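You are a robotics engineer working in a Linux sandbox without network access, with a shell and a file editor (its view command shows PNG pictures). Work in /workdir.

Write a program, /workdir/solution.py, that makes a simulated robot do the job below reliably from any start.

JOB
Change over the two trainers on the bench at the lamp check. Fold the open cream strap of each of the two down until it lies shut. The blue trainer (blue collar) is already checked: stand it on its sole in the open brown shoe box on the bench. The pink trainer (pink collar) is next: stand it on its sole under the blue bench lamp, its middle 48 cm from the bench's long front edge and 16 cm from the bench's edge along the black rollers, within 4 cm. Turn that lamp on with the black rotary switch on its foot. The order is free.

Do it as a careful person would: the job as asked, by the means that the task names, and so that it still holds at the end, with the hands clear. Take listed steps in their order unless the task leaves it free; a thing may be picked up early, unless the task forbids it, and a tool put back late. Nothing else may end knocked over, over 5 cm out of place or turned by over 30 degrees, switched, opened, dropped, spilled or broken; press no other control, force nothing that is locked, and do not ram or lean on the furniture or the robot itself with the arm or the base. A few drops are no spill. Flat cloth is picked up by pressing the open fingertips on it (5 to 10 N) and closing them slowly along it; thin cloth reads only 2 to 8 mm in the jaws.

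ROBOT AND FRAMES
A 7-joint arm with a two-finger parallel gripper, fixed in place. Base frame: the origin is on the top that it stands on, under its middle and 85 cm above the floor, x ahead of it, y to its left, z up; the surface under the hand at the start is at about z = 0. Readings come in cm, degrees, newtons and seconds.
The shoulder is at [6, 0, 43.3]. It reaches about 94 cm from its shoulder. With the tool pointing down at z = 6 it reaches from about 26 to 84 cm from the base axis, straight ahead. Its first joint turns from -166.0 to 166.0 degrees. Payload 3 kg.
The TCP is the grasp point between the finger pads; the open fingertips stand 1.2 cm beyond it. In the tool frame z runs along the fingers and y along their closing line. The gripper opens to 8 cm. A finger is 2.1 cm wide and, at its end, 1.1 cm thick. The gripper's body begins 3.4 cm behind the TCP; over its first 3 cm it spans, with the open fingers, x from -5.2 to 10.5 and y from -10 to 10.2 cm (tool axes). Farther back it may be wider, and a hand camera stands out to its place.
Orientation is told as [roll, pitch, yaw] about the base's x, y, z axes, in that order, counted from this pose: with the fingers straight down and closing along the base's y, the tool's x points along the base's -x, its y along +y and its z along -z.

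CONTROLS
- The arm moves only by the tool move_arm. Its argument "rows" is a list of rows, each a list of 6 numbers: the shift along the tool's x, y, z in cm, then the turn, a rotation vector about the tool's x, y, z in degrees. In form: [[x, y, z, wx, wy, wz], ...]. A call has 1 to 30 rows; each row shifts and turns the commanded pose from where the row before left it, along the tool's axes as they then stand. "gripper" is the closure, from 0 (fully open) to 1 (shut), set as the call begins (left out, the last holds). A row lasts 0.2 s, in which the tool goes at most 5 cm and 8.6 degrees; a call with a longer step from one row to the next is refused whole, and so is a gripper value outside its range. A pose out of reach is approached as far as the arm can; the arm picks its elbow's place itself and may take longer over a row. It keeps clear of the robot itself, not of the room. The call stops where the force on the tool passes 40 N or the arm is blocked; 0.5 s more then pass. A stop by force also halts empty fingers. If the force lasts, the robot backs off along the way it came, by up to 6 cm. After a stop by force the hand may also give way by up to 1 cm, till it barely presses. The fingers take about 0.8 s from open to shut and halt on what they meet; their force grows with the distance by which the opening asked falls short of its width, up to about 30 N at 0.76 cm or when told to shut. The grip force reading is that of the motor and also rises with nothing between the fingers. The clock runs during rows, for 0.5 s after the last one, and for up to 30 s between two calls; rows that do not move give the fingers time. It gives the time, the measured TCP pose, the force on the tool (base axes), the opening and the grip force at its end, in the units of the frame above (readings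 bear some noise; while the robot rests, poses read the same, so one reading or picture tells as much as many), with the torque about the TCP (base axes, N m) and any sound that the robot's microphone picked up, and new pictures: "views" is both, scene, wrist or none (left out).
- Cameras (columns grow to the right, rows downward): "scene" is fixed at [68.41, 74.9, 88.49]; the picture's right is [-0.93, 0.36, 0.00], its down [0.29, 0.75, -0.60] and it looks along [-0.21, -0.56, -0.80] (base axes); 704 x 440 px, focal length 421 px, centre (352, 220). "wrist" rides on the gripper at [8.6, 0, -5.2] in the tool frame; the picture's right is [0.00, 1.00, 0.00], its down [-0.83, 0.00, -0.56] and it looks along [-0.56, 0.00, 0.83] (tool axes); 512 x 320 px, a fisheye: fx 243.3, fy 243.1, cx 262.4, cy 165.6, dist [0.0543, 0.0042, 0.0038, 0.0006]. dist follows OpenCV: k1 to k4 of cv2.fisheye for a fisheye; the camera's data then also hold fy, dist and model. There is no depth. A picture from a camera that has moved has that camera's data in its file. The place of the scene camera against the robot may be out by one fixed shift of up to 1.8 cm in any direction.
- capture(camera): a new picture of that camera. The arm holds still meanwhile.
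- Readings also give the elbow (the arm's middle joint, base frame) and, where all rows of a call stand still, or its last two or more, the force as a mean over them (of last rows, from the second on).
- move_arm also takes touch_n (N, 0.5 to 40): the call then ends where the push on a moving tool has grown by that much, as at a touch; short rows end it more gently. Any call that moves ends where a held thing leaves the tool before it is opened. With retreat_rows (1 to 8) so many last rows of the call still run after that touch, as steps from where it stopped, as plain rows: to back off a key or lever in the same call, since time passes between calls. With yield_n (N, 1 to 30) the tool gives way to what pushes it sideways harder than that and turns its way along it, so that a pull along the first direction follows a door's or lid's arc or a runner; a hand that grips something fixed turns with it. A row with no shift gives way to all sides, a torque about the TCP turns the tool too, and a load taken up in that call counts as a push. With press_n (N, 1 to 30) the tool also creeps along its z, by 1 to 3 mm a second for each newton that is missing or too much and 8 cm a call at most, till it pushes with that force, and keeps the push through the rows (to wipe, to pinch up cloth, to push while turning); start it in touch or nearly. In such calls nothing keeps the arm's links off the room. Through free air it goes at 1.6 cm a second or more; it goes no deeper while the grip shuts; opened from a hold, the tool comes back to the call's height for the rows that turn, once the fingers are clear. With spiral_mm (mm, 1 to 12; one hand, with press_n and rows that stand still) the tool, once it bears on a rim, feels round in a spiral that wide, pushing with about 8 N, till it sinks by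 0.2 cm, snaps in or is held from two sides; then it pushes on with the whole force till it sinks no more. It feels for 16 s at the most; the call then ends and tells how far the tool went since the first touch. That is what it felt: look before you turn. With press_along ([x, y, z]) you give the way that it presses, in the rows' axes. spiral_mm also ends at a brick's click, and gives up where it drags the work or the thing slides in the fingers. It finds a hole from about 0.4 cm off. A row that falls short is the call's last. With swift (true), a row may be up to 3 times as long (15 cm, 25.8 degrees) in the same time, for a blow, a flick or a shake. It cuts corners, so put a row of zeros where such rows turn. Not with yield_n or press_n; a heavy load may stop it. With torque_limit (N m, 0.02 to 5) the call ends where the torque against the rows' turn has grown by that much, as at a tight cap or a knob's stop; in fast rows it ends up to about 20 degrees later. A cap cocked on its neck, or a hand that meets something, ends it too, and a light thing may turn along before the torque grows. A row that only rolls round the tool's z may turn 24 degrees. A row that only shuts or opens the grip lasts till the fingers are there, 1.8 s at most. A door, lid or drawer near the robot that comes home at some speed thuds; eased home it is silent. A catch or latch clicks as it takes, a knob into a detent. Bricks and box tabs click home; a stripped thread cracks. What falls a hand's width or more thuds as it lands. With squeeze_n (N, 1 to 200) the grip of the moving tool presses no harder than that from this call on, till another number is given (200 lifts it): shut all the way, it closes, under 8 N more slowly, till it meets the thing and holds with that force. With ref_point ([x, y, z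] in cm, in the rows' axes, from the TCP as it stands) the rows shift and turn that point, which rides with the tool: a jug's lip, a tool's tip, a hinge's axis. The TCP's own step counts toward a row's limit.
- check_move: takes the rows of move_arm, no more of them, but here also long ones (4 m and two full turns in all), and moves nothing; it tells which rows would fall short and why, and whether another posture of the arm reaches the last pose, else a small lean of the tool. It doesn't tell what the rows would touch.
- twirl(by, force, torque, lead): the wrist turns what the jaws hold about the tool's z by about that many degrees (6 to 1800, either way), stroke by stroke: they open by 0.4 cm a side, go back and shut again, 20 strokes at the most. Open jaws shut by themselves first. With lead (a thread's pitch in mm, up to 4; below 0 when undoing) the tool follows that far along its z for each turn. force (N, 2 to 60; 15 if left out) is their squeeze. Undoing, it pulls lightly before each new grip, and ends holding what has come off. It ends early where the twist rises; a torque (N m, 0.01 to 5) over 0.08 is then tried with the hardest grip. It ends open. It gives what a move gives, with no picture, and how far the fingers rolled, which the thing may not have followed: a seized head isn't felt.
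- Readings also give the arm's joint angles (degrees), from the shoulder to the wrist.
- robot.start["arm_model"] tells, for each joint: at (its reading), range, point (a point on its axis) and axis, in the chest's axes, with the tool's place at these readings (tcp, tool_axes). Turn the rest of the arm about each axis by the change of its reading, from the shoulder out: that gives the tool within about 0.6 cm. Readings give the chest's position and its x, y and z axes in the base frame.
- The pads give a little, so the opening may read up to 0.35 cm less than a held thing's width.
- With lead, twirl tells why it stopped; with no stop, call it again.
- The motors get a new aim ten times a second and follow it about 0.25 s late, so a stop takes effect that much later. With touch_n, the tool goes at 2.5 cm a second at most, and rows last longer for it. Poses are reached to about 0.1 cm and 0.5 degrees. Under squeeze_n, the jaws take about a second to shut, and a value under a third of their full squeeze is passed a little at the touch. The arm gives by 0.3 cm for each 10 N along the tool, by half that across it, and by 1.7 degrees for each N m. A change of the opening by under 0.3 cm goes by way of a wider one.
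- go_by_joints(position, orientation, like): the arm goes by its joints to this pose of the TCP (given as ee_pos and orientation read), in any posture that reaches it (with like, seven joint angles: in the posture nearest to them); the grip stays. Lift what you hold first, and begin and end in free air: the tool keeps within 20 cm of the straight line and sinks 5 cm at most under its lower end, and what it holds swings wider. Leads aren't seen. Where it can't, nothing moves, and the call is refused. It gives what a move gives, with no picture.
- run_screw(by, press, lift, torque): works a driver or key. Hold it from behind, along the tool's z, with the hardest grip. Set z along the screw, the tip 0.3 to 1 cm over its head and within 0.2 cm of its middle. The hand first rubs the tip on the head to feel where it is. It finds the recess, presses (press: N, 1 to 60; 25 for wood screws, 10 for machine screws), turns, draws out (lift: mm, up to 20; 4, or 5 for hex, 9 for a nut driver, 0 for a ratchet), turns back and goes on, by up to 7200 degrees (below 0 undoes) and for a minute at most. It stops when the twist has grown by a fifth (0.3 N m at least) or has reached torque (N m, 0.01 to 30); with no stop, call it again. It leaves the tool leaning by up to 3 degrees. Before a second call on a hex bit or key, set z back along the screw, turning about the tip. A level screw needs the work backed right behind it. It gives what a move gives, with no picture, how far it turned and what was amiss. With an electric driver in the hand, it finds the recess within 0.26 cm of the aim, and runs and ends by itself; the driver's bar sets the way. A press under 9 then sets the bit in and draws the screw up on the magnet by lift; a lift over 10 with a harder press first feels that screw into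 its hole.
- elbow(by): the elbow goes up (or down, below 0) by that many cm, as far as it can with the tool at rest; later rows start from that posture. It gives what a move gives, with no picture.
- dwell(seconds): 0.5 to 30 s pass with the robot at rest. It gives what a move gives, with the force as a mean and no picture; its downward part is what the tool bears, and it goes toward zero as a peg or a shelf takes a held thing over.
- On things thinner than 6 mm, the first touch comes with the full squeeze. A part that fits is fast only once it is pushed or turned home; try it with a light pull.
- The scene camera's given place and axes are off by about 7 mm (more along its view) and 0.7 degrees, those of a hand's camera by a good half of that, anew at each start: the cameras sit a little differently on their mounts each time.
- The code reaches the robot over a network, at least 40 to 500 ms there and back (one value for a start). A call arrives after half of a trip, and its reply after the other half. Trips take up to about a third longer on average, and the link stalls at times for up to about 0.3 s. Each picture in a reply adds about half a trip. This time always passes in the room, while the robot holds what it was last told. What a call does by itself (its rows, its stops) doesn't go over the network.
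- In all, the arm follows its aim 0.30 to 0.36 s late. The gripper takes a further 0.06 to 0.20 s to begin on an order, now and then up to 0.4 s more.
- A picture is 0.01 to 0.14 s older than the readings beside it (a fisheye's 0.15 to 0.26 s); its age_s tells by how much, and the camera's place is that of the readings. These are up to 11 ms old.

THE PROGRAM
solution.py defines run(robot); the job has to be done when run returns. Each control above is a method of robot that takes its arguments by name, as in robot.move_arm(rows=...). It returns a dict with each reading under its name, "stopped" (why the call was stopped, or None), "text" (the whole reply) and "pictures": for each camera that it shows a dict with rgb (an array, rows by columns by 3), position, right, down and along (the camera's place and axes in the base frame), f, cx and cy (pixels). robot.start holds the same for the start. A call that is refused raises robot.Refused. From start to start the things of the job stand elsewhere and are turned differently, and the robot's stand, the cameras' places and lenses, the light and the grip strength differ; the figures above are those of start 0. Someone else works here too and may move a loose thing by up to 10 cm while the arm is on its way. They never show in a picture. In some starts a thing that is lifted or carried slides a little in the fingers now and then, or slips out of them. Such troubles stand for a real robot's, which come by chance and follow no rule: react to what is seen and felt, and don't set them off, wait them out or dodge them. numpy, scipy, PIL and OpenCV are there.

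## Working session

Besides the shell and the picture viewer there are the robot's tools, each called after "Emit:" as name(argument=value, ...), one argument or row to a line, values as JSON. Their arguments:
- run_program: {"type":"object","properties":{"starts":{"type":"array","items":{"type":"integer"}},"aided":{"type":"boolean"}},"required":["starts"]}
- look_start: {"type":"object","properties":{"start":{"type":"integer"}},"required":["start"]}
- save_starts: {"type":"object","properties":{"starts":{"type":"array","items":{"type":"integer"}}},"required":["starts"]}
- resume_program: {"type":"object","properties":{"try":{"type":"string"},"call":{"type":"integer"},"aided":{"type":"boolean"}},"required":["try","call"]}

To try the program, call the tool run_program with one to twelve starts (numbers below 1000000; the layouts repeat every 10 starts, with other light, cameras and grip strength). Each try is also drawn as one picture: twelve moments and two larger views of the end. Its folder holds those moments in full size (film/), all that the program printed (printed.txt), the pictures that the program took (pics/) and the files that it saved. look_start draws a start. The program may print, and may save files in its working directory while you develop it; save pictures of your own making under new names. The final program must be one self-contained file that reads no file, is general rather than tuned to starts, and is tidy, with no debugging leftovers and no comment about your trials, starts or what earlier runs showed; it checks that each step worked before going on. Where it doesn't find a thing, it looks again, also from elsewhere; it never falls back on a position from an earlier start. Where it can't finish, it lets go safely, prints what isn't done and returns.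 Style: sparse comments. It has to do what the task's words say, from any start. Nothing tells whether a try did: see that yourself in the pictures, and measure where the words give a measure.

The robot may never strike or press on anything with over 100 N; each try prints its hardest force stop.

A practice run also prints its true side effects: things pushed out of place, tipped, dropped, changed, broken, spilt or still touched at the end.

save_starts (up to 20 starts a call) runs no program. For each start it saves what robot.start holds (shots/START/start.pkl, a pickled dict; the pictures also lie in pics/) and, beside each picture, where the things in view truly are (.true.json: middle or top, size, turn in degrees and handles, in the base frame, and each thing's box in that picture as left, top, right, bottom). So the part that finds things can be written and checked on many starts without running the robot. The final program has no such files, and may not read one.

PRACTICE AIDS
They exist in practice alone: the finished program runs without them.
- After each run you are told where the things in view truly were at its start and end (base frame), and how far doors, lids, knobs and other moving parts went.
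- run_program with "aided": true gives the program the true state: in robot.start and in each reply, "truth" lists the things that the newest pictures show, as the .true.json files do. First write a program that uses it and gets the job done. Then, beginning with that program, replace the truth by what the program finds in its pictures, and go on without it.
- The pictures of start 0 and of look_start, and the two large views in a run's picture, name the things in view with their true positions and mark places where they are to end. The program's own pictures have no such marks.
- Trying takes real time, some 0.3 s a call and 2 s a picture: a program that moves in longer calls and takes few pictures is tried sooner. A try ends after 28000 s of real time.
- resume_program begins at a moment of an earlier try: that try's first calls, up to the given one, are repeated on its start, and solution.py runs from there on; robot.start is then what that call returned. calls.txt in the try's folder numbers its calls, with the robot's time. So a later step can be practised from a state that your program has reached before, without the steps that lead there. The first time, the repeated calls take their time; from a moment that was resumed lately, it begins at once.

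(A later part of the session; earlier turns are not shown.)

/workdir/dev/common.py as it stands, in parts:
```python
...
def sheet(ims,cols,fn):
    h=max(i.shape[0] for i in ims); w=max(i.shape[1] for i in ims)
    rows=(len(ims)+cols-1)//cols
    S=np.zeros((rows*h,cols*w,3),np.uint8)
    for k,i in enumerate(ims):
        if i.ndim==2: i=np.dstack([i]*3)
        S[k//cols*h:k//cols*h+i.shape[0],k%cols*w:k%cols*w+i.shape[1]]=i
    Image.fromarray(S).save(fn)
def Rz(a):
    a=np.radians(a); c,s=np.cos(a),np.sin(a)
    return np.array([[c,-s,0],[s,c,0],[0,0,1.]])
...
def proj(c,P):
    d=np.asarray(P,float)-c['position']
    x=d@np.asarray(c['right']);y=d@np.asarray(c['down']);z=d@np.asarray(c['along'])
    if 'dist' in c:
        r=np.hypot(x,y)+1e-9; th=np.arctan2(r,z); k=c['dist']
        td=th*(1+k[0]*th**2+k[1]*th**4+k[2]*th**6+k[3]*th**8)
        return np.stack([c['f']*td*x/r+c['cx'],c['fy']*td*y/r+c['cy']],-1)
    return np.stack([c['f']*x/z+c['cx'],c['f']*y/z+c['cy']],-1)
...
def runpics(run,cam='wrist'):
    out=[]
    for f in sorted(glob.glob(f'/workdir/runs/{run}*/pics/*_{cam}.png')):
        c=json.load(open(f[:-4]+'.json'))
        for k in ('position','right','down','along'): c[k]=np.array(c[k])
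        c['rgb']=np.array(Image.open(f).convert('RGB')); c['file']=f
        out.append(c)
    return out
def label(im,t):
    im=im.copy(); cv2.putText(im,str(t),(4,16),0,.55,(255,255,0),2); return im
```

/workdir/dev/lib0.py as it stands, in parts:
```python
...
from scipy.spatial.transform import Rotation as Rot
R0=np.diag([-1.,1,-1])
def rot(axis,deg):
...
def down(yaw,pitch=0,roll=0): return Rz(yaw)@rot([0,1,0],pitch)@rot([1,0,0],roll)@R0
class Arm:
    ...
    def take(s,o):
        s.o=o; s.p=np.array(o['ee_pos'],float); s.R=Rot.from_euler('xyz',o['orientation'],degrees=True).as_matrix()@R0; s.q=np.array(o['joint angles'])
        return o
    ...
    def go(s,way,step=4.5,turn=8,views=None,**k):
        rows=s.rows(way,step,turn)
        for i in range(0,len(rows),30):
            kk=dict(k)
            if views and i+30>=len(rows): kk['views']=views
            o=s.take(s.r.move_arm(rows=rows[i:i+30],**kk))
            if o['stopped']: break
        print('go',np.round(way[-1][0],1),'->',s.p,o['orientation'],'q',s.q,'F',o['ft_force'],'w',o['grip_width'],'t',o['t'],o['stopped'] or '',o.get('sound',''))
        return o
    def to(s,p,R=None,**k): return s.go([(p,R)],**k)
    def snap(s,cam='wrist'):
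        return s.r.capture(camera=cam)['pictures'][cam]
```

View /workdir/viz/a.png

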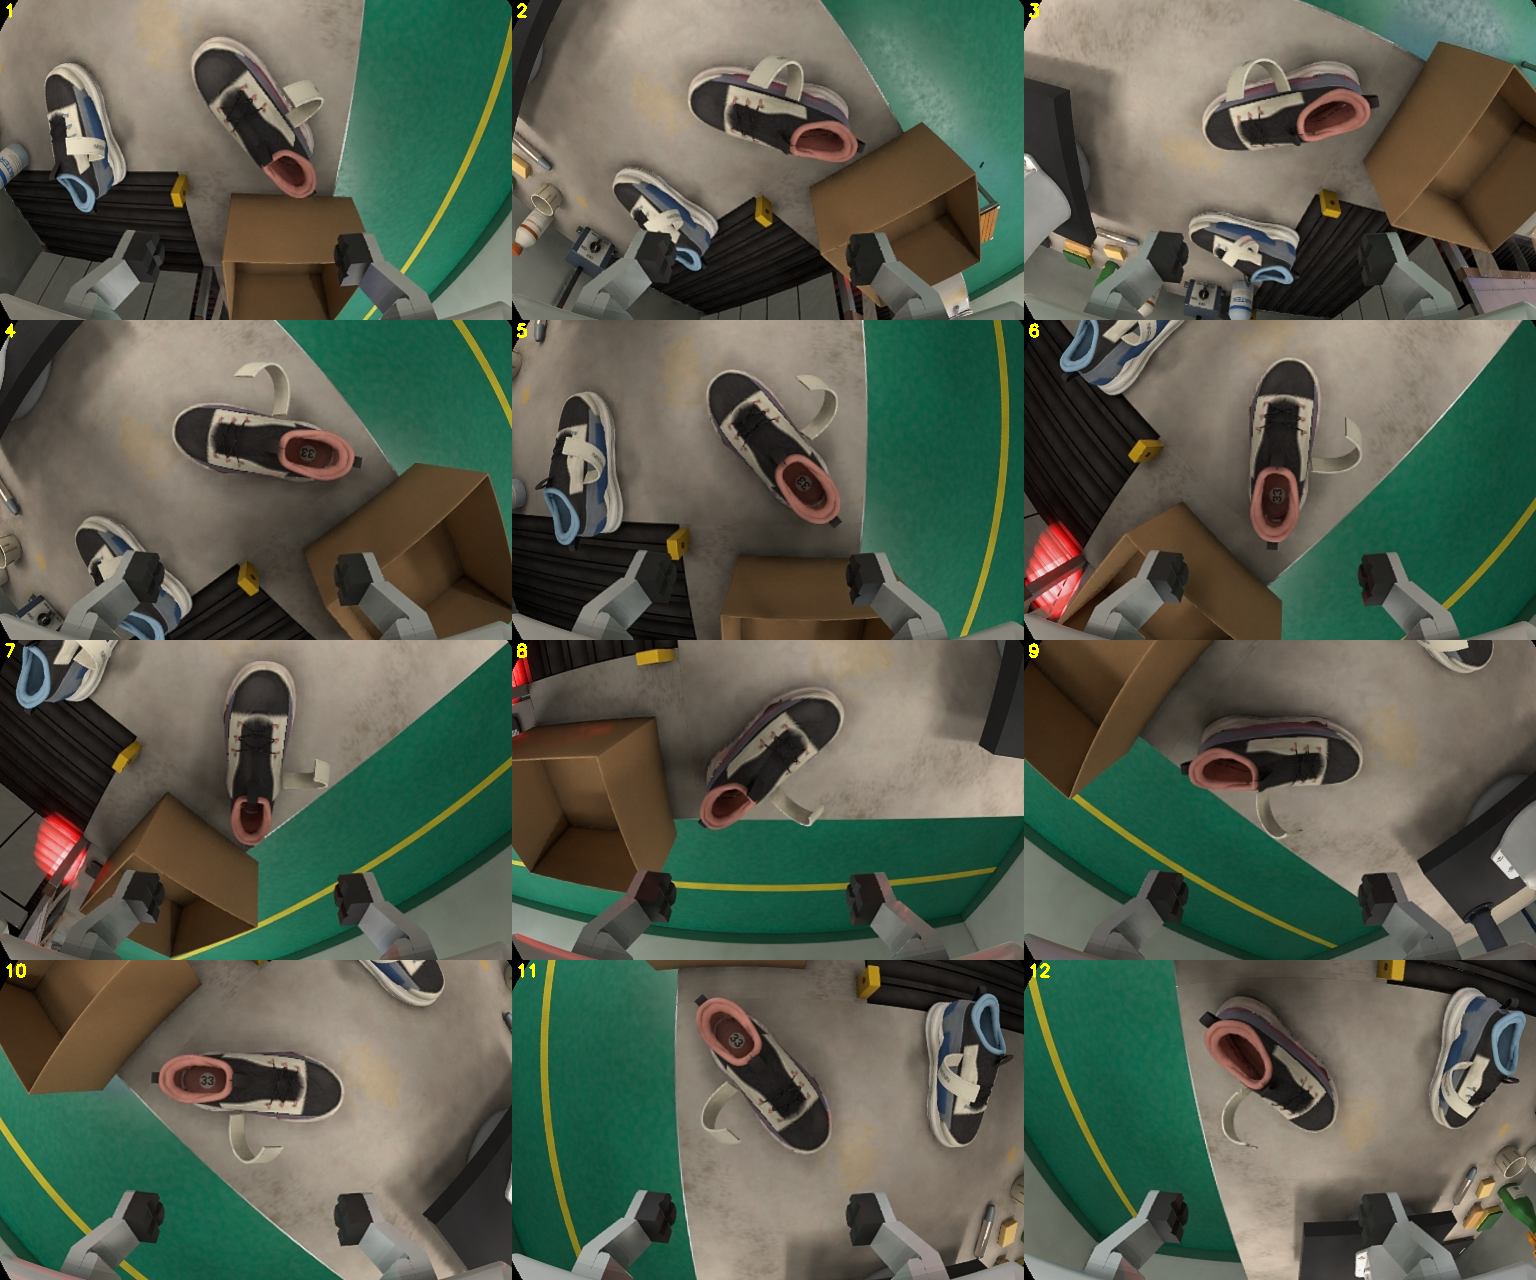

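View /workdir/viz/b.png

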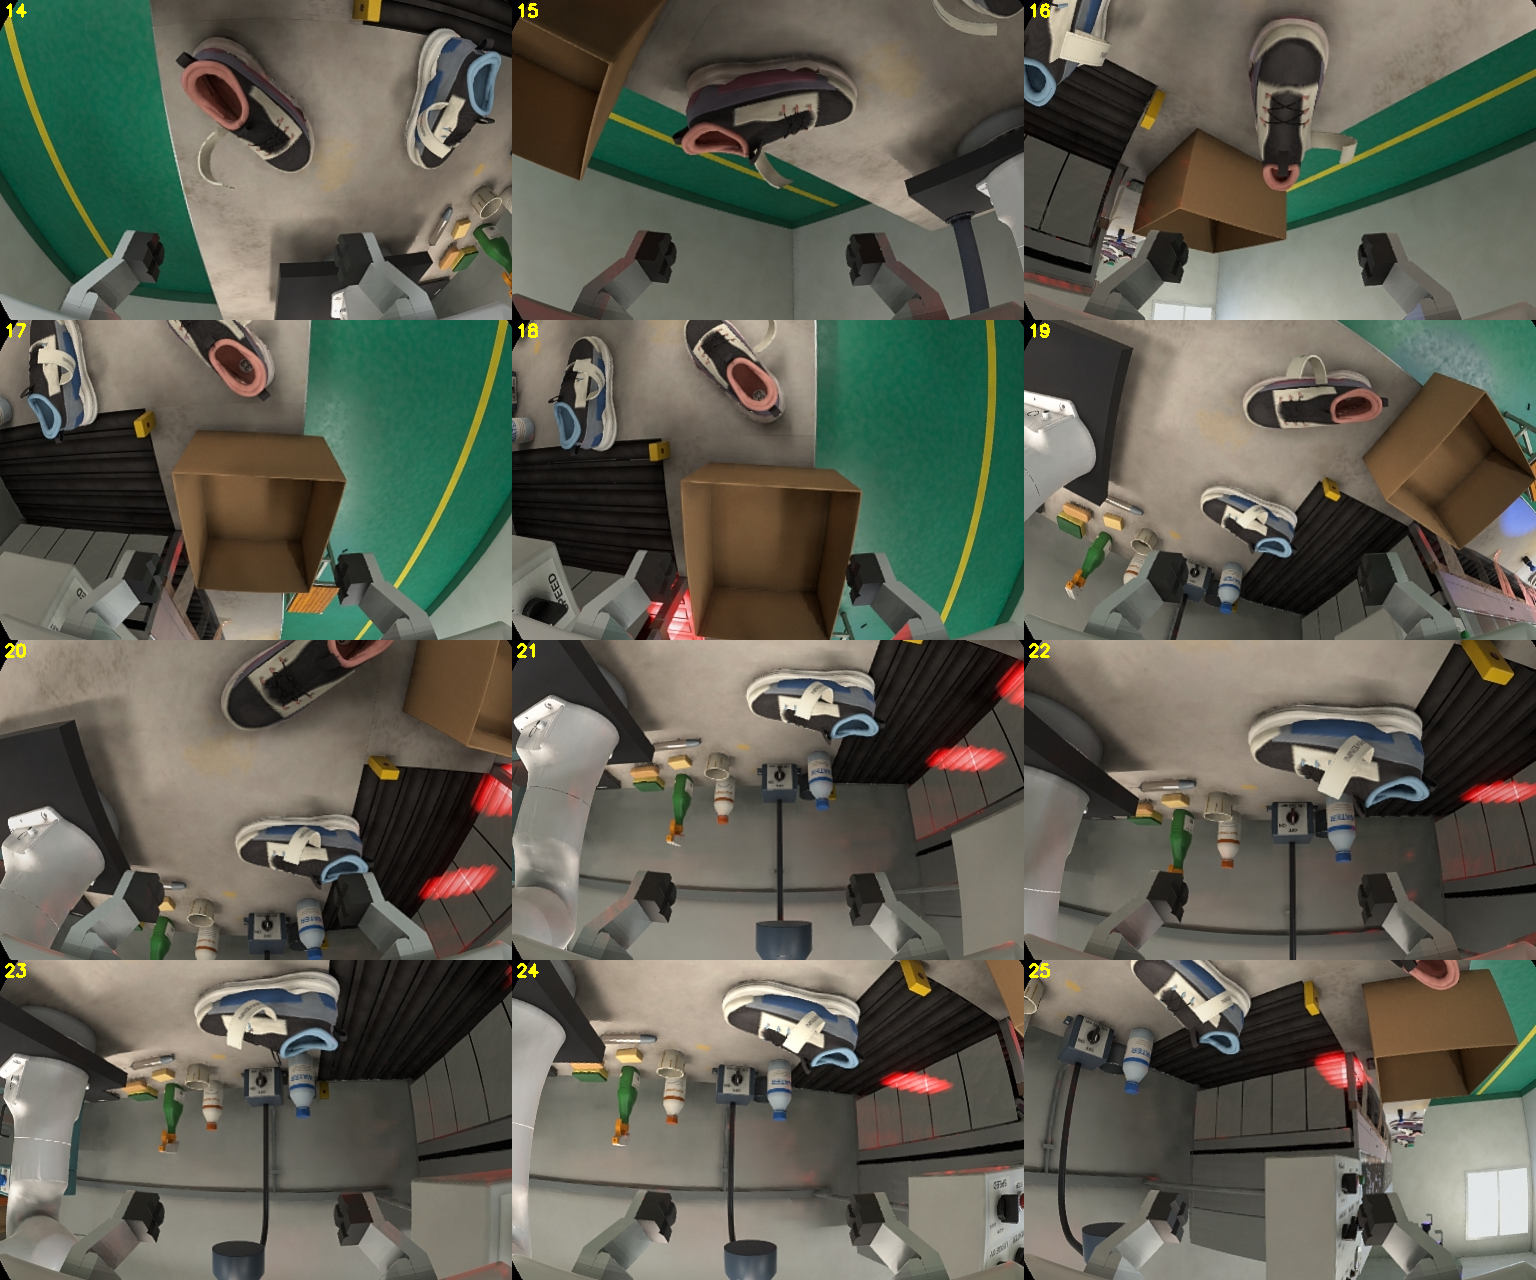

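```bash
cd /workdir/dev; cat > hull.py <<'E'
from common import *
from scipy import ndimage as ni
P=runpics('003')
c0=np.array([45.2,25.7,0]); R=Rz(-139)
def samp(c,W,im=None):
    uv=proj(c,W).astype(np.float32)
    return cv2.remap(c['rgb'] if im is None else im,uv[...,0],uv[...,1],cv2.INTER_CUBIC)
# photo-consistency height map from the steep views
xs=np.arange(-14,14,.1); ys=np.arange(8,-12,-.1); zs=np.arange(-.5,15,.2)
X,Y=np.meshgrid(xs,ys)
idx=[4,5,6,7,10,11,8,9,12,1,2]
best=[];col=[]
for z in zs:
    W=np.dstack([X,Y,X*0+z])@R.T+c0
    S=np.array([samp(P[i],W) for i in idx]).astype(np.float32)
    L=np.log(S+8)
    ref=np.median(L[:6],0)
    e=np.array([cv2.GaussianBlur(np.minimum(np.abs(l-ref).mean(-1),.3),(0,0),3) for l in L])
    e.sort(0)
    best.append(e[:9].mean(0)); col.append(np.median(S[:6],0))
best=np.array(best);col=np.array(col)
k=ni.median_filter(best.argmin(0),7)
H=zs[k]; C=np.take_along_axis(col,k[None,...,None],0)[0].astype(np.uint8)
def grid(im,s=3):
    im=cv2.resize(im,None,fx=s,fy=s,interpolation=cv2.INTER_CUBIC)
    for x in range(-14,14,2):
        for y in range(-10,9,2): cv2.circle(im,(int((x+14)*10*s),int((8-y)*10*s)),2 if x and y else 3,(0,255,0),-1)
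    return im
hm=cv2.applyColorMap(np.clip(H/14*255,0,255).astype(np.uint8),cv2.COLORMAP_TURBO)[...,::-1].copy()
sheet([grid(np.clip(C*1.3,0,255).astype(np.uint8)),grid(hm)],2,'../viz/a.png')
np.set_printoptions(linewidth=200,precision=1,suppress=True)
print('    ',xs[10:-10:10]);
for j in range(30,170,10): print('%5.1f'%ys[j],H[j,10:-10:10])
E
python3 hull.py
```

```text
     [-13. -12. -11. -10.  -9.  -8.  -7.  -6.  -5.  -4.  -3.  -2.  -1.  -0.   1.   2.   3.   4.   5.   6.   7.   8.   9.  10.  11.  12.]
  5.0 [ 4.1  5.3  9.1  6.9  8.3  8.7  9.5 10.1 10.9 11.3 10.3 12.9 13.9 14.1 13.9 13.9 13.5 13.7 14.5 14.9 12.5 14.5 12.9  9.1  1.3  0.1]
  4.0 [ 5.3  8.7 10.1 11.3  8.9  9.5 10.3 10.9 11.9 12.9 13.1  9.3 13.1 13.5 14.7 14.7 14.9 13.5 13.9 14.7 13.9 14.9 13.3 11.7 10.1  6.3]
  3.0 [ 7.3  8.7  8.5  8.9  9.7 10.1 10.3 10.3 11.9 13.3 10.3 10.5  9.9  8.9  8.9  7.7  6.9  7.1 14.9 14.9 14.9 14.9 14.1 12.3 10.7  9.1]
  2.0 [ 7.3 11.9 13.3  9.7 10.1 10.7 12.1 14.9 13.9 14.9 -0.5  4.5  9.3  1.1  1.1  0.9  0.5  0.1 11.5 14.9 14.9 14.9 14.3 13.1 11.3  9.7]
  1.0 [ 7.3 13.5 14.9  9.9 11.1 12.3  8.3 12.3  7.1  7.1  7.7  4.7 12.3  8.3  7.5  6.3  4.9  7.5  7.9 10.1  7.7 14.9 14.9 14.1 11.5  9.1]
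  0.0 [ 6.1  7.9 14.5 10.1 11.5 11.9 10.1 10.1  7.3 11.3  4.9  5.9  8.1  9.5  9.3  8.9  7.1  6.5  8.9  9.9  7.9  4.1 14.9 14.5 11.9  9.1]
 -1.0 [ 3.1  4.7  7.7  9.9 10.9 10.7 11.3 11.1 12.1  0.5 -0.3  9.1  9.3  9.3  1.9  4.7  2.5  5.9 14.1 12.1  6.3  5.7 14.9 14.7 12.9 10.1]
 -2.0 [ 3.9  4.9  6.3  7.7  8.5  9.7 10.5 11.1 11.5 12.5 13.5  1.3  7.3  8.3  8.3  7.9  7.3  7.1  5.9 11.7  5.5  3.1 14.9 14.1 10.9 11.9]
 -3.0 [ 2.7  4.1  4.7  6.1  7.1  8.5  9.1  9.9 11.9 13.9 14.9  9.3 13.5 14.7 13.7 14.7 14.9 14.9 14.9 14.9 14.3 14.9 14.5 13.3 12.1 10.9]
 -4.0 [ 1.9  2.9  3.7 -0.1  5.9  7.5  7.7  8.5  9.5 11.5 12.3  8.1  8.7 12.7 11.9 11.3 11.7 11.9 11.7 11.1 11.7 13.1  7.9 12.9 10.7  9.5]
 -5.0 [0.5 1.5 2.7 3.7 4.3 5.9 6.1 6.7 8.1 9.1 9.7 5.5 5.5 6.3 6.7 4.5 4.7 4.3 4.9 4.3 7.7 8.9 7.1 2.9 2.7 7.3]
 -6.0 [-0.5 -0.5  1.5  1.5  2.5  4.3  5.1  4.3  6.3  8.1  8.3  4.1  3.9  4.1  2.9  2.9  3.3  2.7  3.3  3.1  1.3  1.3  1.9  2.7  2.3  9.1]
 -7.0 [12.5 -0.5 -0.3  0.5  1.5  3.1  3.9  4.9  6.1  7.3  2.3  1.5  1.7  1.5  1.3  1.5  1.5  1.7  1.9  1.9  2.7  2.3  2.7  6.3  9.5  7.3]
 -8.0 [ 5.5  6.7 -0.5 -0.5  1.1  2.3  2.9  3.9  5.1  5.9  1.3 -0.3 -0.5  0.5  0.5 -0.1 10.5  7.7  4.5  3.9  4.1  7.7  7.5  8.3  8.3  3.7]
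```

View /workdir/viz/a.png

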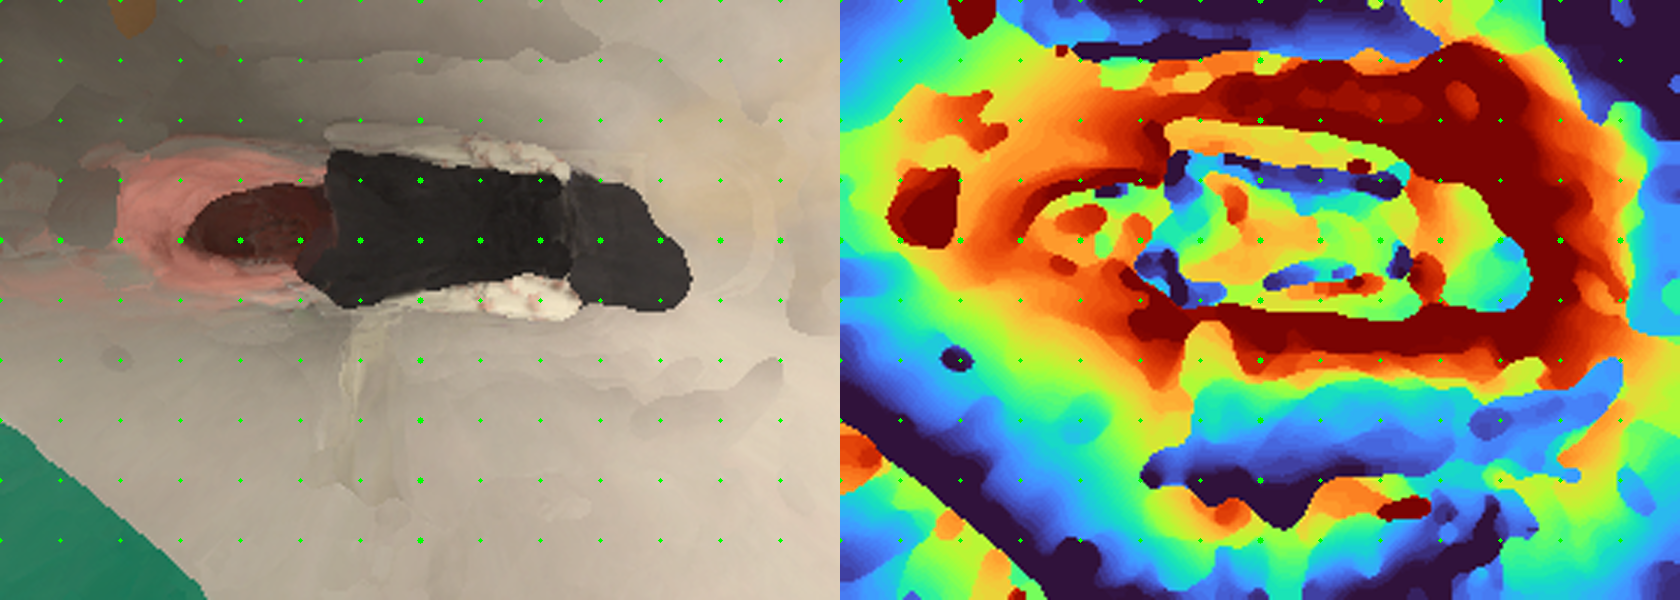

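```bash
cd /workdir; cat >> dev/lib0.py <<'E'
def thing(o,name,near=None):
    L=[t for t in o['truth'] if t['name']==name]
    if not L: return None
    if near is None: return L[0]
    return min(L,key=lambda t:np.linalg.norm(np.array(t.get('centre',t.get('top')))[:2]-np.array(near)[:2]))
PIV=np.array([-2.1,-3.44,7.6]); U=np.array([.63,0,.777]); Y=np.array([0,1.,0])
def pol(r,a): return r*(np.cos(np.radians(a))*Y+np.sin(np.radians(a))*U)
E
cat dev/lib0.py > solution.py; cat >> solution.py <<'E'
def run(robot):
    a=Arm(robot)
    c=np.array([45.2,25.7,0]); yaw=-139; S=Rz(yaw)
    R=down(yaw+180)
    def rep(o):
        s=thing(o,'hook-and-loop strap',c); t=thing(o,'left trainer',c)
        print('    strap',s and s['now'],'shoe',t and (t['centre'],t['yaw'],t['tilt']),[ (k,o[k]) for k in o if k not in ('truth','pictures','text','t','ee_pos','orientation','ft_force','grip_width','joint angles','elbow','chest position','chest axes','stopped')])
    def tip(th,gap=0):
        ph=min(th+90,180)
        q=PIV+pol(3.6,th)+pol(3.75+gap,ph)
        q=q+np.array([.6,-1.1*min(1,th/20),1.2-(1.5*max(0,th-70)/40)])
        return c+S@q
    p=tip(112,1.5)
    rep(a.to(p+[0,0,12],R,gripper=1,views='both'))
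    rep(a.to(p,R,touch_n=5,views='both'))
    for th in (110,100,85,70,55,40,25,15):
        rep(a.to(tip(th),R,step=.7,views='wrist' if th in (70,25) else None))
    rep(a.to(tip(0,.5),R,step=.5,touch_n=8))
    for i in range(6):
        o=a.to(a.p-S@U*.3,R,step=.3,touch_n=8); rep(o)
        if o['stopped']: break
    a.snap(); a.snap('scene')
    rep(a.to(a.p+[0,0,14],R,views='both'))
    robot.move_arm(rows=[[0]*6],gripper=0)
    g=c+S@[-5.5,0,10.3]
    rep(a.to(g+[0,0,8],R,views='wrist'))
    rep(a.to(g,R,touch_n=5,views='both'))
    rep(a.take(robot.move_arm(rows=[[0]*6],gripper=1,views='both')));print(a.o['text'])
    rep(a.to(g+[0,0,3],R,step=1,views='both'))
    rep(a.to(g+[0,0,15],R,step=2,views='both'))
    rep(a.take(robot.dwell(seconds=3)));print(a.o['text'])
    rep(a.to(g,R,step=2,touch_n=5,views='both'))
    rep(a.take(robot.move_arm(rows=[[0]*6],gripper=0,views='both')));print(a.o['text'])
    rep(a.to(g+[0,0,15],R,step=2,views='both'))
E
```

```text
(no output)
```

Emit:
run_program(
  starts=[10],
  aided=true,
)

```text
start 10: the program ran to its end; ended at 55 s after 27 calls; force stops 0; side effects: none; picture: runs/004_start10/film.png
truly, at the start (base frame, cm): hook-and-loop strap middle [46.8, 3.5, 9.6], turned to 110.1 degrees (shut 0.0, open 120.0); left trainer middle [47.3, -3.4, 6.6], turned -172.0 degrees; box top [76.8, 31.6, 0.4], turned 177.0 degrees; hook-and-loop strap middle [41.1, 31.3, 9.6], turned to 110.1 degrees (shut 0.0, open 120.0); left trainer middle [45.2, 25.7, 6.6], turned -139.0 degrees; bench lamp switch middle [42.0, -31.0, 4.3], turned to 0.0 degrees (shut 0.0, open 60.0); conveyor speed switch middle [69.1, 14.0, 34.0], turned to 0.0 degrees (shut 0.0, open 60.0); ledge lamp switch middle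 [69.1, 14.0, 42.5], turned to 60.0 degrees (shut 0.0, open 60.0); conveyor stop button middle [76.3, 14.0, 34.0], slid to -0.0 (shut 0.0, open 0.4); heater switch middle [76.3, 14.0, 42.5], turned to 60.0 degrees (shut 0.0, open 60.0); shoe box middle [76.8, 31.6, 7.5], turned 177.0 degrees
truly, at the end (base frame, cm): hook-and-loop strap middle [46.8, 3.5, 9.6], turned to 110.1 degrees (shut 0.0, open 120.0); left trainer middle [47.3, -3.4, 6.6], turned -172.0 degrees; box top [76.8, 31.6, 0.4], turned 177.0 degrees; hook-and-loop strap middle [51.0, 30.4, 9.4], turned to -0.0 degrees (shut 0.0, open 120.0); left trainer middle [50.4, 30.0, 6.6], turned -140.0 degrees; bench lamp switch middle [42.0, -31.0, 4.3], turned to 0.0 degrees (shut 0.0, open 60.0); conveyor speed switch middle [69.1, 14.0, 34.0], turned to 0.0 degrees (shut 0.0, open 60.0); ledge lamp switch middle [69.1, 14.0, 42.5], turned to 60.0 degrees (shut 0.0, open 60.0); conveyor stop button middle [76.3, 14.0, 34.0], slid to -0.0 (shut 0.0, open 0.4); shoe box middle [76.8, 31.6, 7.5], turned 177.0 degrees; heater switch middle [76.3, 14.0, 42.5], turned to 60.0 degrees (shut 0.0, open 60.0); conveyor start button middle [83.5, 14.0, 34.0], slid to -0.0 (shut 0.0, open 0.4); main switch middle [83.5, 14.0, 42.5], turned to 60.0 degrees (shut 0.0, open 60.0)
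truly, parts that move: hook-and-loop strap turns from 0 (shut) to 120 (open) degrees: 110.1 at the start, 110.1 to 110.1 on the way, 110.1 at the end; hook-and-loop strap turns from 0 (shut) to 120 (open) degrees: 110.1 at the start, -0 to 110.6 on the way, -0 at the end; bench lamp switch turns from 0 (shut) to 60 (open) degrees: 0 at the start, 0 to 0 on the way, 0 at the end; conveyor speed switch turns from 0 (shut) to 60 (open) degrees: 0 at the start, 0 to 0 on the way, 0 at the end; ledge lamp switch turns from 0 (shut) to 60 (open) degrees: 60 at the start, 60 to 60 on the way, 60 at the end; conveyor stop button slides from 0 (shut) to 4 (open) mm: -0 at the start, -0 to -0 on the way, -0 at the end; heater switch turns from 0 (shut) to 60 (open) degrees: 60 at the start, 60 to 60 on the way, 60 at the end; hook-and-loop strap turns from 0 (shut) to 120 (open) degrees: 102.8 at the start, 102.8 to 102.8 on the way, 102.8 at the end
49.4 29.3 25.3] -> [49.44 29.27 25.48] [-0.2, -0.3, 40.9] q [ 22.   11.8  11.8 132.9  -4.4  35.2  -3.8] F [0.6, -0.5, -1.6] w 5.32 t 42.5  
    strap -0.0 shoe ([46.2, 26.4, 19.9], -138.0, 20) [('wrist_torque', [0.07, -0.04, 0.0]), ('grasp_force', 38.3), ("joints allow a turn about the tool's z of", [130.0, -240.0])]
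    strap -0.0 shoe ([46.2, 26.4, 19.9], -138.0, 20) [('mean force', [-0.02, -0.08, -2.08]), ('wrist_torque', [0.02, -0.02, 0.01]), ('grasp_force', 38.2)]
t: 46.5
ee_pos: [49.46, 29.26, 25.47]
orientation: [-0.2, -0.4, 40.9]
ft_force: [0.0, 0.3, -1.5]
mean force: [-0.02, -0.08, -2.08]
wrist_torque: [0.02, -0.02, 0.01]
grip_width: 5.32
grasp_force: 38.2
joint angles: [22.0, 11.9, 11.8, 132.9, -4.4, 35.2, -3.8]
elbow: [18.74, 7.13, 72.4]
chest position: [-0.0, 0.0, 43.29]
chest axes: [[1.0, 0.0, 0.0], [0.0, 1.0, 0.0], [0.0, 0.0, 1.0]]
go [49.4 29.3 10.3] -> [49.26 29.33 16.83] [-0.3, 0.1, 40.9] q [ 2.400e+01  2.360e+01  9.200e+00  1.321e+02 -9.400e+00  2.490e+01
  1.000e-01] F [0.1, -0.1, -2.2] w 5.28 t 51.1 stopped in row 5: the force on the tool changed by as much as was asked; the commanded pose now lies on the row's line, as far along as the tool got 
    strap -0.0 shoe ([46.6, 27.1, 10.3], -138.0, 31) [('wrist_torque', [0.02, -0.02, -0.02]), ('grasp_force', 36.5), ("joints allow a turn about the tool's z of", [170.0, -240.0]), ('stopped in row 5', "the force on the tool changed by as much as was asked; the commanded pose now lies on the row's line, as far along as the tool got")]
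    strap -0.0 shoe ([50.4, 30.0, 6.6], -140.0, 0) [('mean force', [-0.06, -0.11, -0.52]), ('wrist_torque', [-0.03, -0.01, -0.01]), ('grasp_force', 0.1), ("joints allow a turn about the tool's z of", [170.0, -240.0])]
t: 52.9
ee_pos: [49.23, 29.28, 16.87]
orientation: [-0.3, 0.1, 40.9]
ft_force: [-0.8, -0.3, -0.6]
mean force: [-0.06, -0.11, -0.52]
wrist_torque: [-0.03, -0.01, -0.01]
grip_width: 8.0
grasp_force: 0.1
joint angles: [24.0, 23.5, 9.2, 132.2, -9.4, 24.9, 0.1]
elbow: [23.65, 9.47, 69.05]
joints allow a turn about the tool's z of: [170.0, -240.0]
chest position: [-0.0, 0.0, 43.29]
chest axes: [[1.0, 0.0, 0.0], [0.0, 1.0, 0.0], [0.0, 0.0, 1.0]]
go [49.4 29.3 25.3] -> [49.32 29.11 25.35] [0.2, 0.0, 40.9] q [ 21.1  11.9  12.5 132.9  -4.1  35.5  -4.2] F [0.4, 0.2, -0.6] w 8.0 t 54.9  
    strap -0.0 shoe ([50.4, 30.0, 6.6], -140.0, 0) [('wrist_torque', [-0.03, 0.01, 0.01]), ('grasp_force', 0.0), ("joints allow a turn about the tool's z of", [130.0, -240.0])]
```

```bash
cd /workdir; d=$(ls -d runs/* | tail -1); echo $d; cut -c1-260 $d/printed.txt | grep -v "^chest\|^elbow\|^joint"| sed 's/q \[[^]]*\]//' | head -64
```

```text
runs/004_start10
go [37.4 33.7 21.8] -> [37.53 33.72 21.78] [-0.1, -0.2, 40.9]  F [1.0, -0.3, -0.2] w 0.0 t 2.0  
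    strap 110.1 shoe ([45.2, 25.7, 6.6], -139.0, 0) [('wrist_torque', [0.01, -0.01, 0.0]), ('grasp_force', 31.3), ("joints allow a turn about the tool's z of", [110.0, -260.0])]
go [37.4 33.7  9.8] -> [37.33 33.83 10.34] [-0.2, -0.1, 40.9]  F [-0.2, 0.1, 0.8] w 0.0 t 8.1 stopped in row 3: the force on the tool changed by as much as was asked; the commanded pose now lies on the row's line, a
    strap 110.6 shoe ([45.2, 25.7, 6.6], -139.0, 0) [('wrist_torque', [-0.03, 0.0, 0.0]), ('grasp_force', 31.2), ("joints allow a turn about the tool's z of", [160.0, -260.0]), ('stopped in row 3', "the force on the tool changed by as much as was asked; the co
go [38.5 32.5  9.9] -> [38.42 32.62 10.46] [0.0, 0.2, 41.4]  F [-3.9, 4.9, 8.9] w 0.0 t 9.9  
    strap 102.8 shoe ([45.5, 25.6, 6.6], -141.0, 0) [('wrist_torque', [-0.19, -0.19, 0.14]), ('grasp_force', 30.9), ("joints allow a turn about the tool's z of", [160.0, -260.0])]
go [38.8 31.9 10.4] -> [38.82 32.02 10.52] [-0.1, -0.3, 41.3]  F [-3.6, 5.8, 10.2] w 0.0 t 11.2  
    strap 99.1 shoe ([45.8, 25.2, 6.6], -142.0, 0) [('wrist_torque', [-0.29, -0.18, 0.2]), ('grasp_force', 30.7), ("joints allow a turn about the tool's z of", [160.0, -260.0])]
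go [39.2 31.1 11.3] -> [39.19 30.63 10.63] [0.2, 0.4, 40.3]  F [-0.4, -0.3, 0.0] w 0.0 t 12.5  
    strap 78.3 shoe ([45.9, 25.2, 6.6], -142.0, 0) [('wrist_torque', [0.01, -0.01, 0.01]), ('grasp_force', 31.2), ("joints allow a turn about the tool's z of", [160.0, -260.0])]
go [39.6 29.9 12.4] -> [39.6  29.93 12.42] [0.4, -0.1, 41.3]  F [-0.1, 0.3, -0.8] w 0.0 t 13.9  
    strap 77.1 shoe ([45.9, 25.2, 6.6], -142.0, 0) [('wrist_torque', [-0.02, 0.02, -0.03]), ('grasp_force', 31.1), ("joints allow a turn about the tool's z of", [170.0, -260.0])]
go [40.3 28.8 12.8] -> [40.31 28.86 12.84] [-0.1, 0.2, 40.7]  F [-1.6, -0.2, 0.8] w 0.0 t 15.3  
    strap 68.5 shoe ([45.9, 25.2, 6.6], -142.0, 0) [('wrist_torque', [-0.01, 0.01, 0.0]), ('grasp_force', 31.1), ("joints allow a turn about the tool's z of", [170.0, -260.0])]
go [41.1 27.7 12.8] -> [41.03 27.71 13.02] [-0.2, -0.3, 41.2]  F [-2.0, -1.1, 5.7] w 0.0 t 16.8  
    strap 54.8 shoe ([45.9, 25.2, 6.6], -142.0, 0) [('wrist_torque', [-0.04, -0.02, -0.02]), ('grasp_force', 31.6), ("joints allow a turn about the tool's z of", [170.0, -250.0])]
go [42.1 26.8 12.6] -> [42.2  26.74 12.23] [0.2, 0.3, 41.2]  F [0.5, 0.3, -0.7] w 0.0 t 18.3  
    strap 12.4 shoe ([45.9, 25.2, 6.6], -142.0, 0) [('wrist_torque', [0.01, 0.01, 0.01]), ('grasp_force', 31.4), ("joints allow a turn about the tool's z of", [170.0, -250.0])]
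go [43.  26.1 12.3] -> [42.95 26.14 12.5 ] [-0.1, -0.2, 40.9]  F [-0.3, 0.0, 0.3] w 0.0 t 19.7  
    strap 12.4 shoe ([45.9, 25.2, 6.6], -142.0, 0) [('wrist_torque', [-0.02, 0.06, -0.01]), ('grasp_force', 30.9), ("joints allow a turn about the tool's z of", [170.0, -250.0])]
go [44.4 24.8 12.1] -> [44.49 24.79 12.19] [-0.1, -0.1, 40.8]  F [0.2, 0.8, -0.2] w 0.0 t 21.6  
    strap 8.0 shoe ([45.9, 25.2, 6.6], -142.0, 0) [('wrist_torque', [0.0, 0.03, 0.02]), ('grasp_force', 31.9), ("joints allow a turn about the tool's z of", [170.0, -250.0])]
go [44.6 24.9 12. ] -> [44.66 24.91 11.89] [-0.1, -0.1, 40.9]  F [0.4, 0.0, -0.7] w 0.0 t 22.9  
    strap -0.0 shoe ([45.9, 25.2, 6.6], -142.0, 0) [('wrist_torque', [-0.02, -0.01, 0.01]), ('grasp_force', 30.8), ("joints allow a turn about the tool's z of", [170.0, -250.0]), ('heard', 'click')]
go [44.8 25.  11.7] -> [44.65 25.04 11.77] [0.3, 0.5, 40.9]  F [-0.5, -1.8, 2.5] w 0.0 t 24.2  
    strap -0.0 shoe ([45.9, 25.2, 6.6], -142.0, 0) [('wrist_torque', [0.01, -0.04, -0.01]), ('grasp_force', 31.3), ("joints allow a turn about the tool's z of", [170.0, -250.0])]
go [44.8 25.2 11.5] -> [44.68 24.98 11.74] [-0.1, -0.2, 41.3]  F [0.1, -0.8, -0.4] w 0.0 t 25.5 stopped in row 2: the force on the tool changed by as much as was asked; the commanded pose now lies on the row's line,
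    strap -0.0 shoe ([46.0, 25.2, 6.6], -142.0, 0) [('wrist_torque', [0.01, 0.01, 0.03]), ('grasp_force', 30.8), ("joints allow a turn about the tool's z of", [170.0, -250.0]), ('stopped in row 2', "the force on the tool changed by as much as was asked; the co
go [44.7 25.  25.7] -> [44.66 24.85 25.67] [0.3, 0.2, 40.9]  F [-0.4, -0.1, 0.1] w 0.0 t 28.0  
    strap -0.0 shoe ([46.0, 25.2, 6.6], -142.0, 0) [('wrist_torque', [0.03, 0.01, 0.01]), ('grasp_force', 31.4), ("joints allow a turn about the tool's z of", [120.0, -200.0])]
go [49.4 29.3 18.3] -> [49.22 29.44 18.39] [-0.2, 0.3, 40.9]  F [-0.9, 0.3, 0.5] w 7.98 t 31.5  
    strap -0.0 shoe ([46.0, 25.2, 6.6], -142.0, 0) [('wrist_torque', [0.01, -0.03, 0.02]), ('grasp_force', 0.1), ("joints allow a turn about the tool's z of", [170.0, -240.0])]
go [49.4 29.3 10.3] -> [49.6  29.48 10.22] [-0.2, -0.2, 40.9]  F [0.2, 0.2, -0.4] w 7.98 t 35.8  
    strap -0.0 shoe ([46.0, 25.2, 6.6], -142.0, 0) [('wrist_torque', [0.01, 0.01, -0.01]), ('grasp_force', 0.0), ("joints allow a turn about the tool's z of", [170.0, -250.0])]
    strap -0.0 shoe ([45.4, 25.8, 6.7], -138.0, 0) [('mean force', [0.5, -0.25, 0.27]), ('wrist_torque', [0.02, 0.05, -0.01]), ('grasp_force', 41.9), ("joints allow a turn about the tool's z of", [170.0, -250.0])]
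t: 38.2
ee_pos: [49.55, 29.44, 10.26]
orientation: [-0.1, -0.2, 40.9]
ft_force: [-0.4, 0.2, 0.4]
mean force: [0.5, -0.25, 0.27]
wrist_torque: [0.02, 0.05, -0.01]
grip_width: 5.39
grasp_force: 41.9
go [49.4 29.3 13.3] -> [49.41 29.31 13.22] [0.3, 0.1, 41.4]  F [-0.3, 0.8, -2.1] w 5.37 t 40.1  
    strap -0.0 shoe ([45.8, 26.2, 8.1], -138.0, 14) [('wrist_torque', [0.06, -0.05, 0.01]), ('grasp_force', 40.0), ("joints allow a turn about the tool's z of", [170.0, -240.0])]
go [49.4 29.3 25.3] -> [49.44 29.27 25.48] [-0.2, -0.3, 40.9]  F [0.6, -0.5, -1.6] w 5.32 t 42.5  
    strap -0.0 shoe ([46.2, 26.4, 19.9], -138.0, 20) [('wrist_torque', [0.07, -0.04, 0.0]), ('grasp_force', 38.3), ("joints allow a turn about the tool's z of", [130.0, -240.0])]
    strap -0.0 shoe ([46.2, 26.4, 19.9], -138.0, 20) [('mean force', [-0.02, -0.08, -2.08]), ('wrist_torque', [0.02, -0.02, 0.01]), ('grasp_force', 38.2)]
t: 46.5
ee_pos: [49.46, 29.26, 25.47]
orientation: [-0.2, -0.4, 40.9]
ft_force: [0.0, 0.3, -1.5]
mean force: [-0.02, -0.08, -2.08]
wrist_torque: [0.02, -0.02, 0.01]
grip_width: 5.32
grasp_force: 38.2
go [49.4 29.3 10.3] -> [49.26 29.33 16.83] [-0.3, 0.1, 40.9] q [ 2.400e+01  2.360e+01  9.200e+00  1.321e+02 -9.400e+00  2.490e+01
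  1.000e-01] F [0.1, -0.1, -2.2] w 5.28 t 51.1 stopped in row 5: the force on the tool changed by as much as was asked; the commanded pose now lies on the row's line, as far along as the tool got 
    strap -0.0 shoe ([46.6, 27.1, 10.3], -138.0, 31) [('wrist_torque', [0.02, -0.02, -0.02]), ('grasp_force', 36.5), ("joints allow a turn about the tool's z of", [170.0, -240.0]), ('stopped in row 5', "the force on the tool changed by as much as was asked; th
    strap -0.0 shoe ([50.4, 30.0, 6.6], -140.0, 0) [('mean force', [-0.06, -0.11, -0.52]), ('wrist_torque', [-0.03, -0.01, -0.01]), ('grasp_force', 0.1), ("joints allow a turn about the tool's z of", [170.0, -240.0])]
t: 52.9
ee_pos: [49.23, 29.28, 16.87]
orientation: [-0.3, 0.1, 40.9]
ft_force: [-0.8, -0.3, -0.6]
```

```bash
cd /workdir/dev; python3 -c "
from common import *
P=runpics('004'); S=runpics('004','scene'); print(len(P),len(S))
ims=[label(p['rgb'],p['file'][-13:-10]) for p in P]
sheet([ims[i] for i in (1,2,3,5,6,7,8,9,11)],3,'../viz/a.png')
ims=[label(cv2.resize(p['rgb'][130:330,280:450],None,fx=2,fy=2,interpolation=cv2.INTER_CUBIC),p['file'][-13:-10]) for p in S]
sheet([ims[i] for i in (2,3,5,8)],4,'../viz/b.png')
"
```

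```text
15 12
```

View /workdir/viz/a.png

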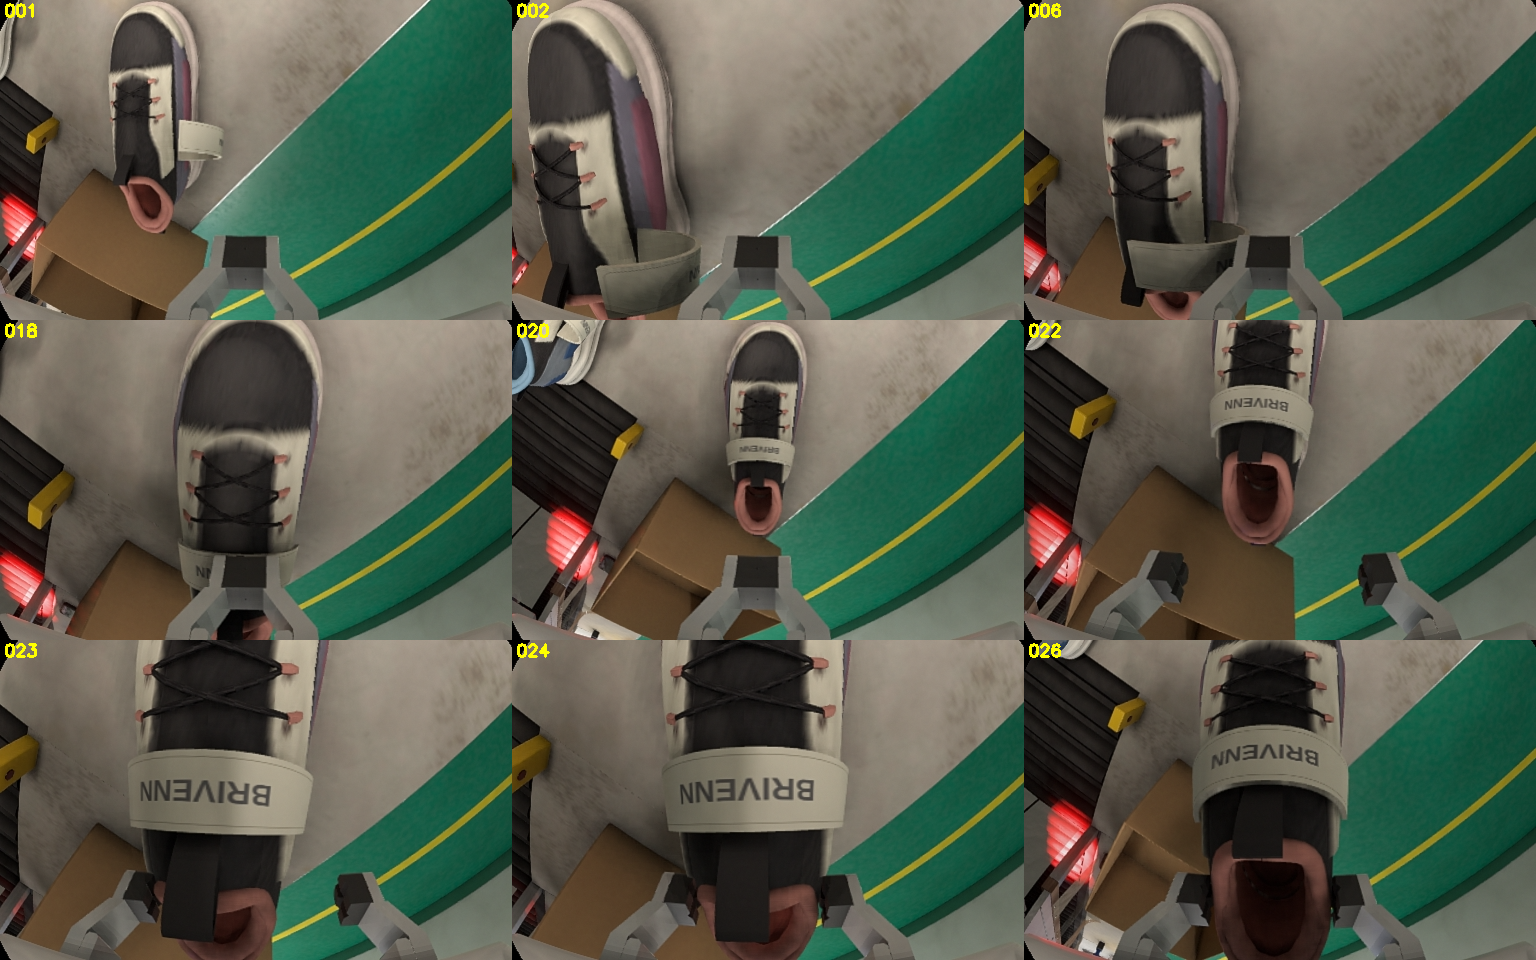

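View /workdir/viz/b.png

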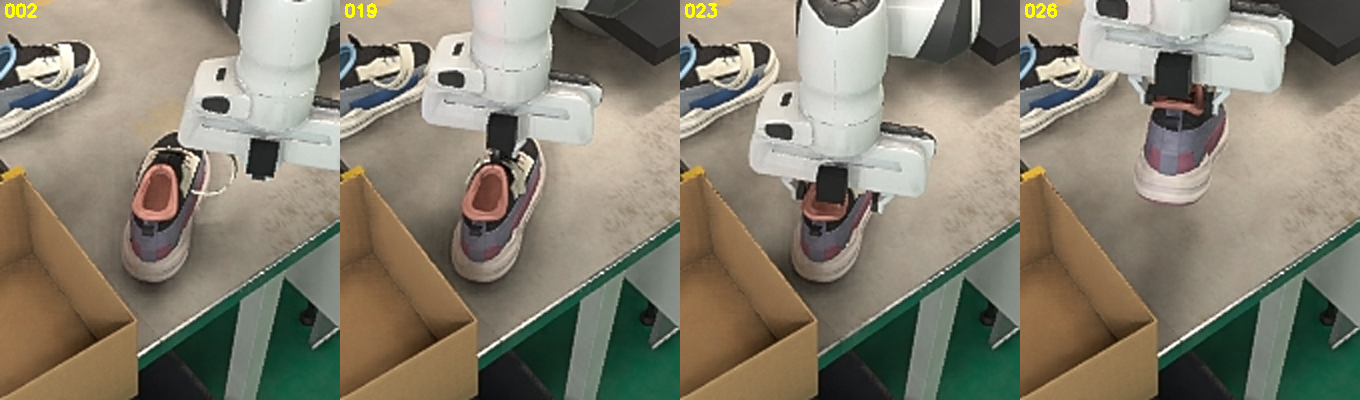

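```bash
cd /workdir; python3 - <<'E'
s=open('dev/lib0.py').read()
s=s.replace("        print('go',","        log('go',")
s=s.replace("R0=np.diag","def log(*a): print(*a,file=open('log.txt','a'))\nR0=np.diag",1)
open('dev/lib0.py','w').write(s)
E
cat dev/lib0.py > solution.py; cat >> solution.py <<'E'
def run(robot):
    a=Arm(robot)
    c=np.array([45.2,25.7,0])
    def shoe():
        o=robot.capture(camera='scene') if 0 else a.o
        t=thing(o,'left trainer',c)
        return np.array(t['centre'][:2]+[0]),t['yaw'],t
    a.to(a.p+[0,0,1],views='both')
    c,yaw,t=shoe(); S=Rz(yaw); R=down(yaw+180)
    for x,y in [(-10,0),(-8.5,0),(-7,0),(-5.5,0),(-4,0),(-2.5,0),(-1,0),(1,0),(3,0),(5,0),(7,0),(9,0)]:
        g=c+S@[x,y,0]
        a.to(g+[0,0,16 if x<0 else 13.5],R); o=a.to(g+[0,0,5],R,touch_n=1.5,step=.4)
        log('PROBE',x,y,round(a.p[2]-1.2,1),bool(o['stopped']))
        a.to(g+[0,0,16 if x<0 else 13.5],R)
        c,yaw,t=shoe(); S=Rz(yaw); R=down(yaw+180)
    a.to(c+[0,0,18],R)
    robot.move_arm(rows=[[0]*6],gripper=0)
    for x,z,pt in [(-4.5,10,0),(-3.5,10,0),(-2.5,10,0),(-3.5,9.3,0),(-4,9.5,-20),(-2.8,9.3,-20),(-1.5,8.5,-35),(-2,7.8,-35),(0,7.5,-20),(2,6.5,0)]:
        c,yaw,t=shoe(); S=Rz(yaw); R=down(yaw+180,pt)
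        g=c+S@[x,0,z]
        a.to(g-R[:,2]*7,R); a.to(g-R[:,2]*7,R)
        o=a.to(g,R,touch_n=4,step=1); p=S.T@(a.p-c)
        o=a.take(robot.move_arm(rows=[[0]*6],gripper=1)); w=o['grip_width']
        p0=a.p.copy()
        a.to(p0+[0,0,4],R,step=1); o=a.take(robot.dwell(seconds=2))
        t=shoe()[2]
        log('GRIP',x,z,pt,'at',p.round(1),'w',w,o['grip_width'],'tilt',t['tilt'],t['centre'],o['mean force'],thing(o,'hook-and-loop strap',c)['now'])
        a.to(p0,R,step=1); a.take(robot.move_arm(rows=[[0]*6],gripper=0))
        a.to(a.p-R[:,2]*7,R)
E
```

```text
(no output)
```

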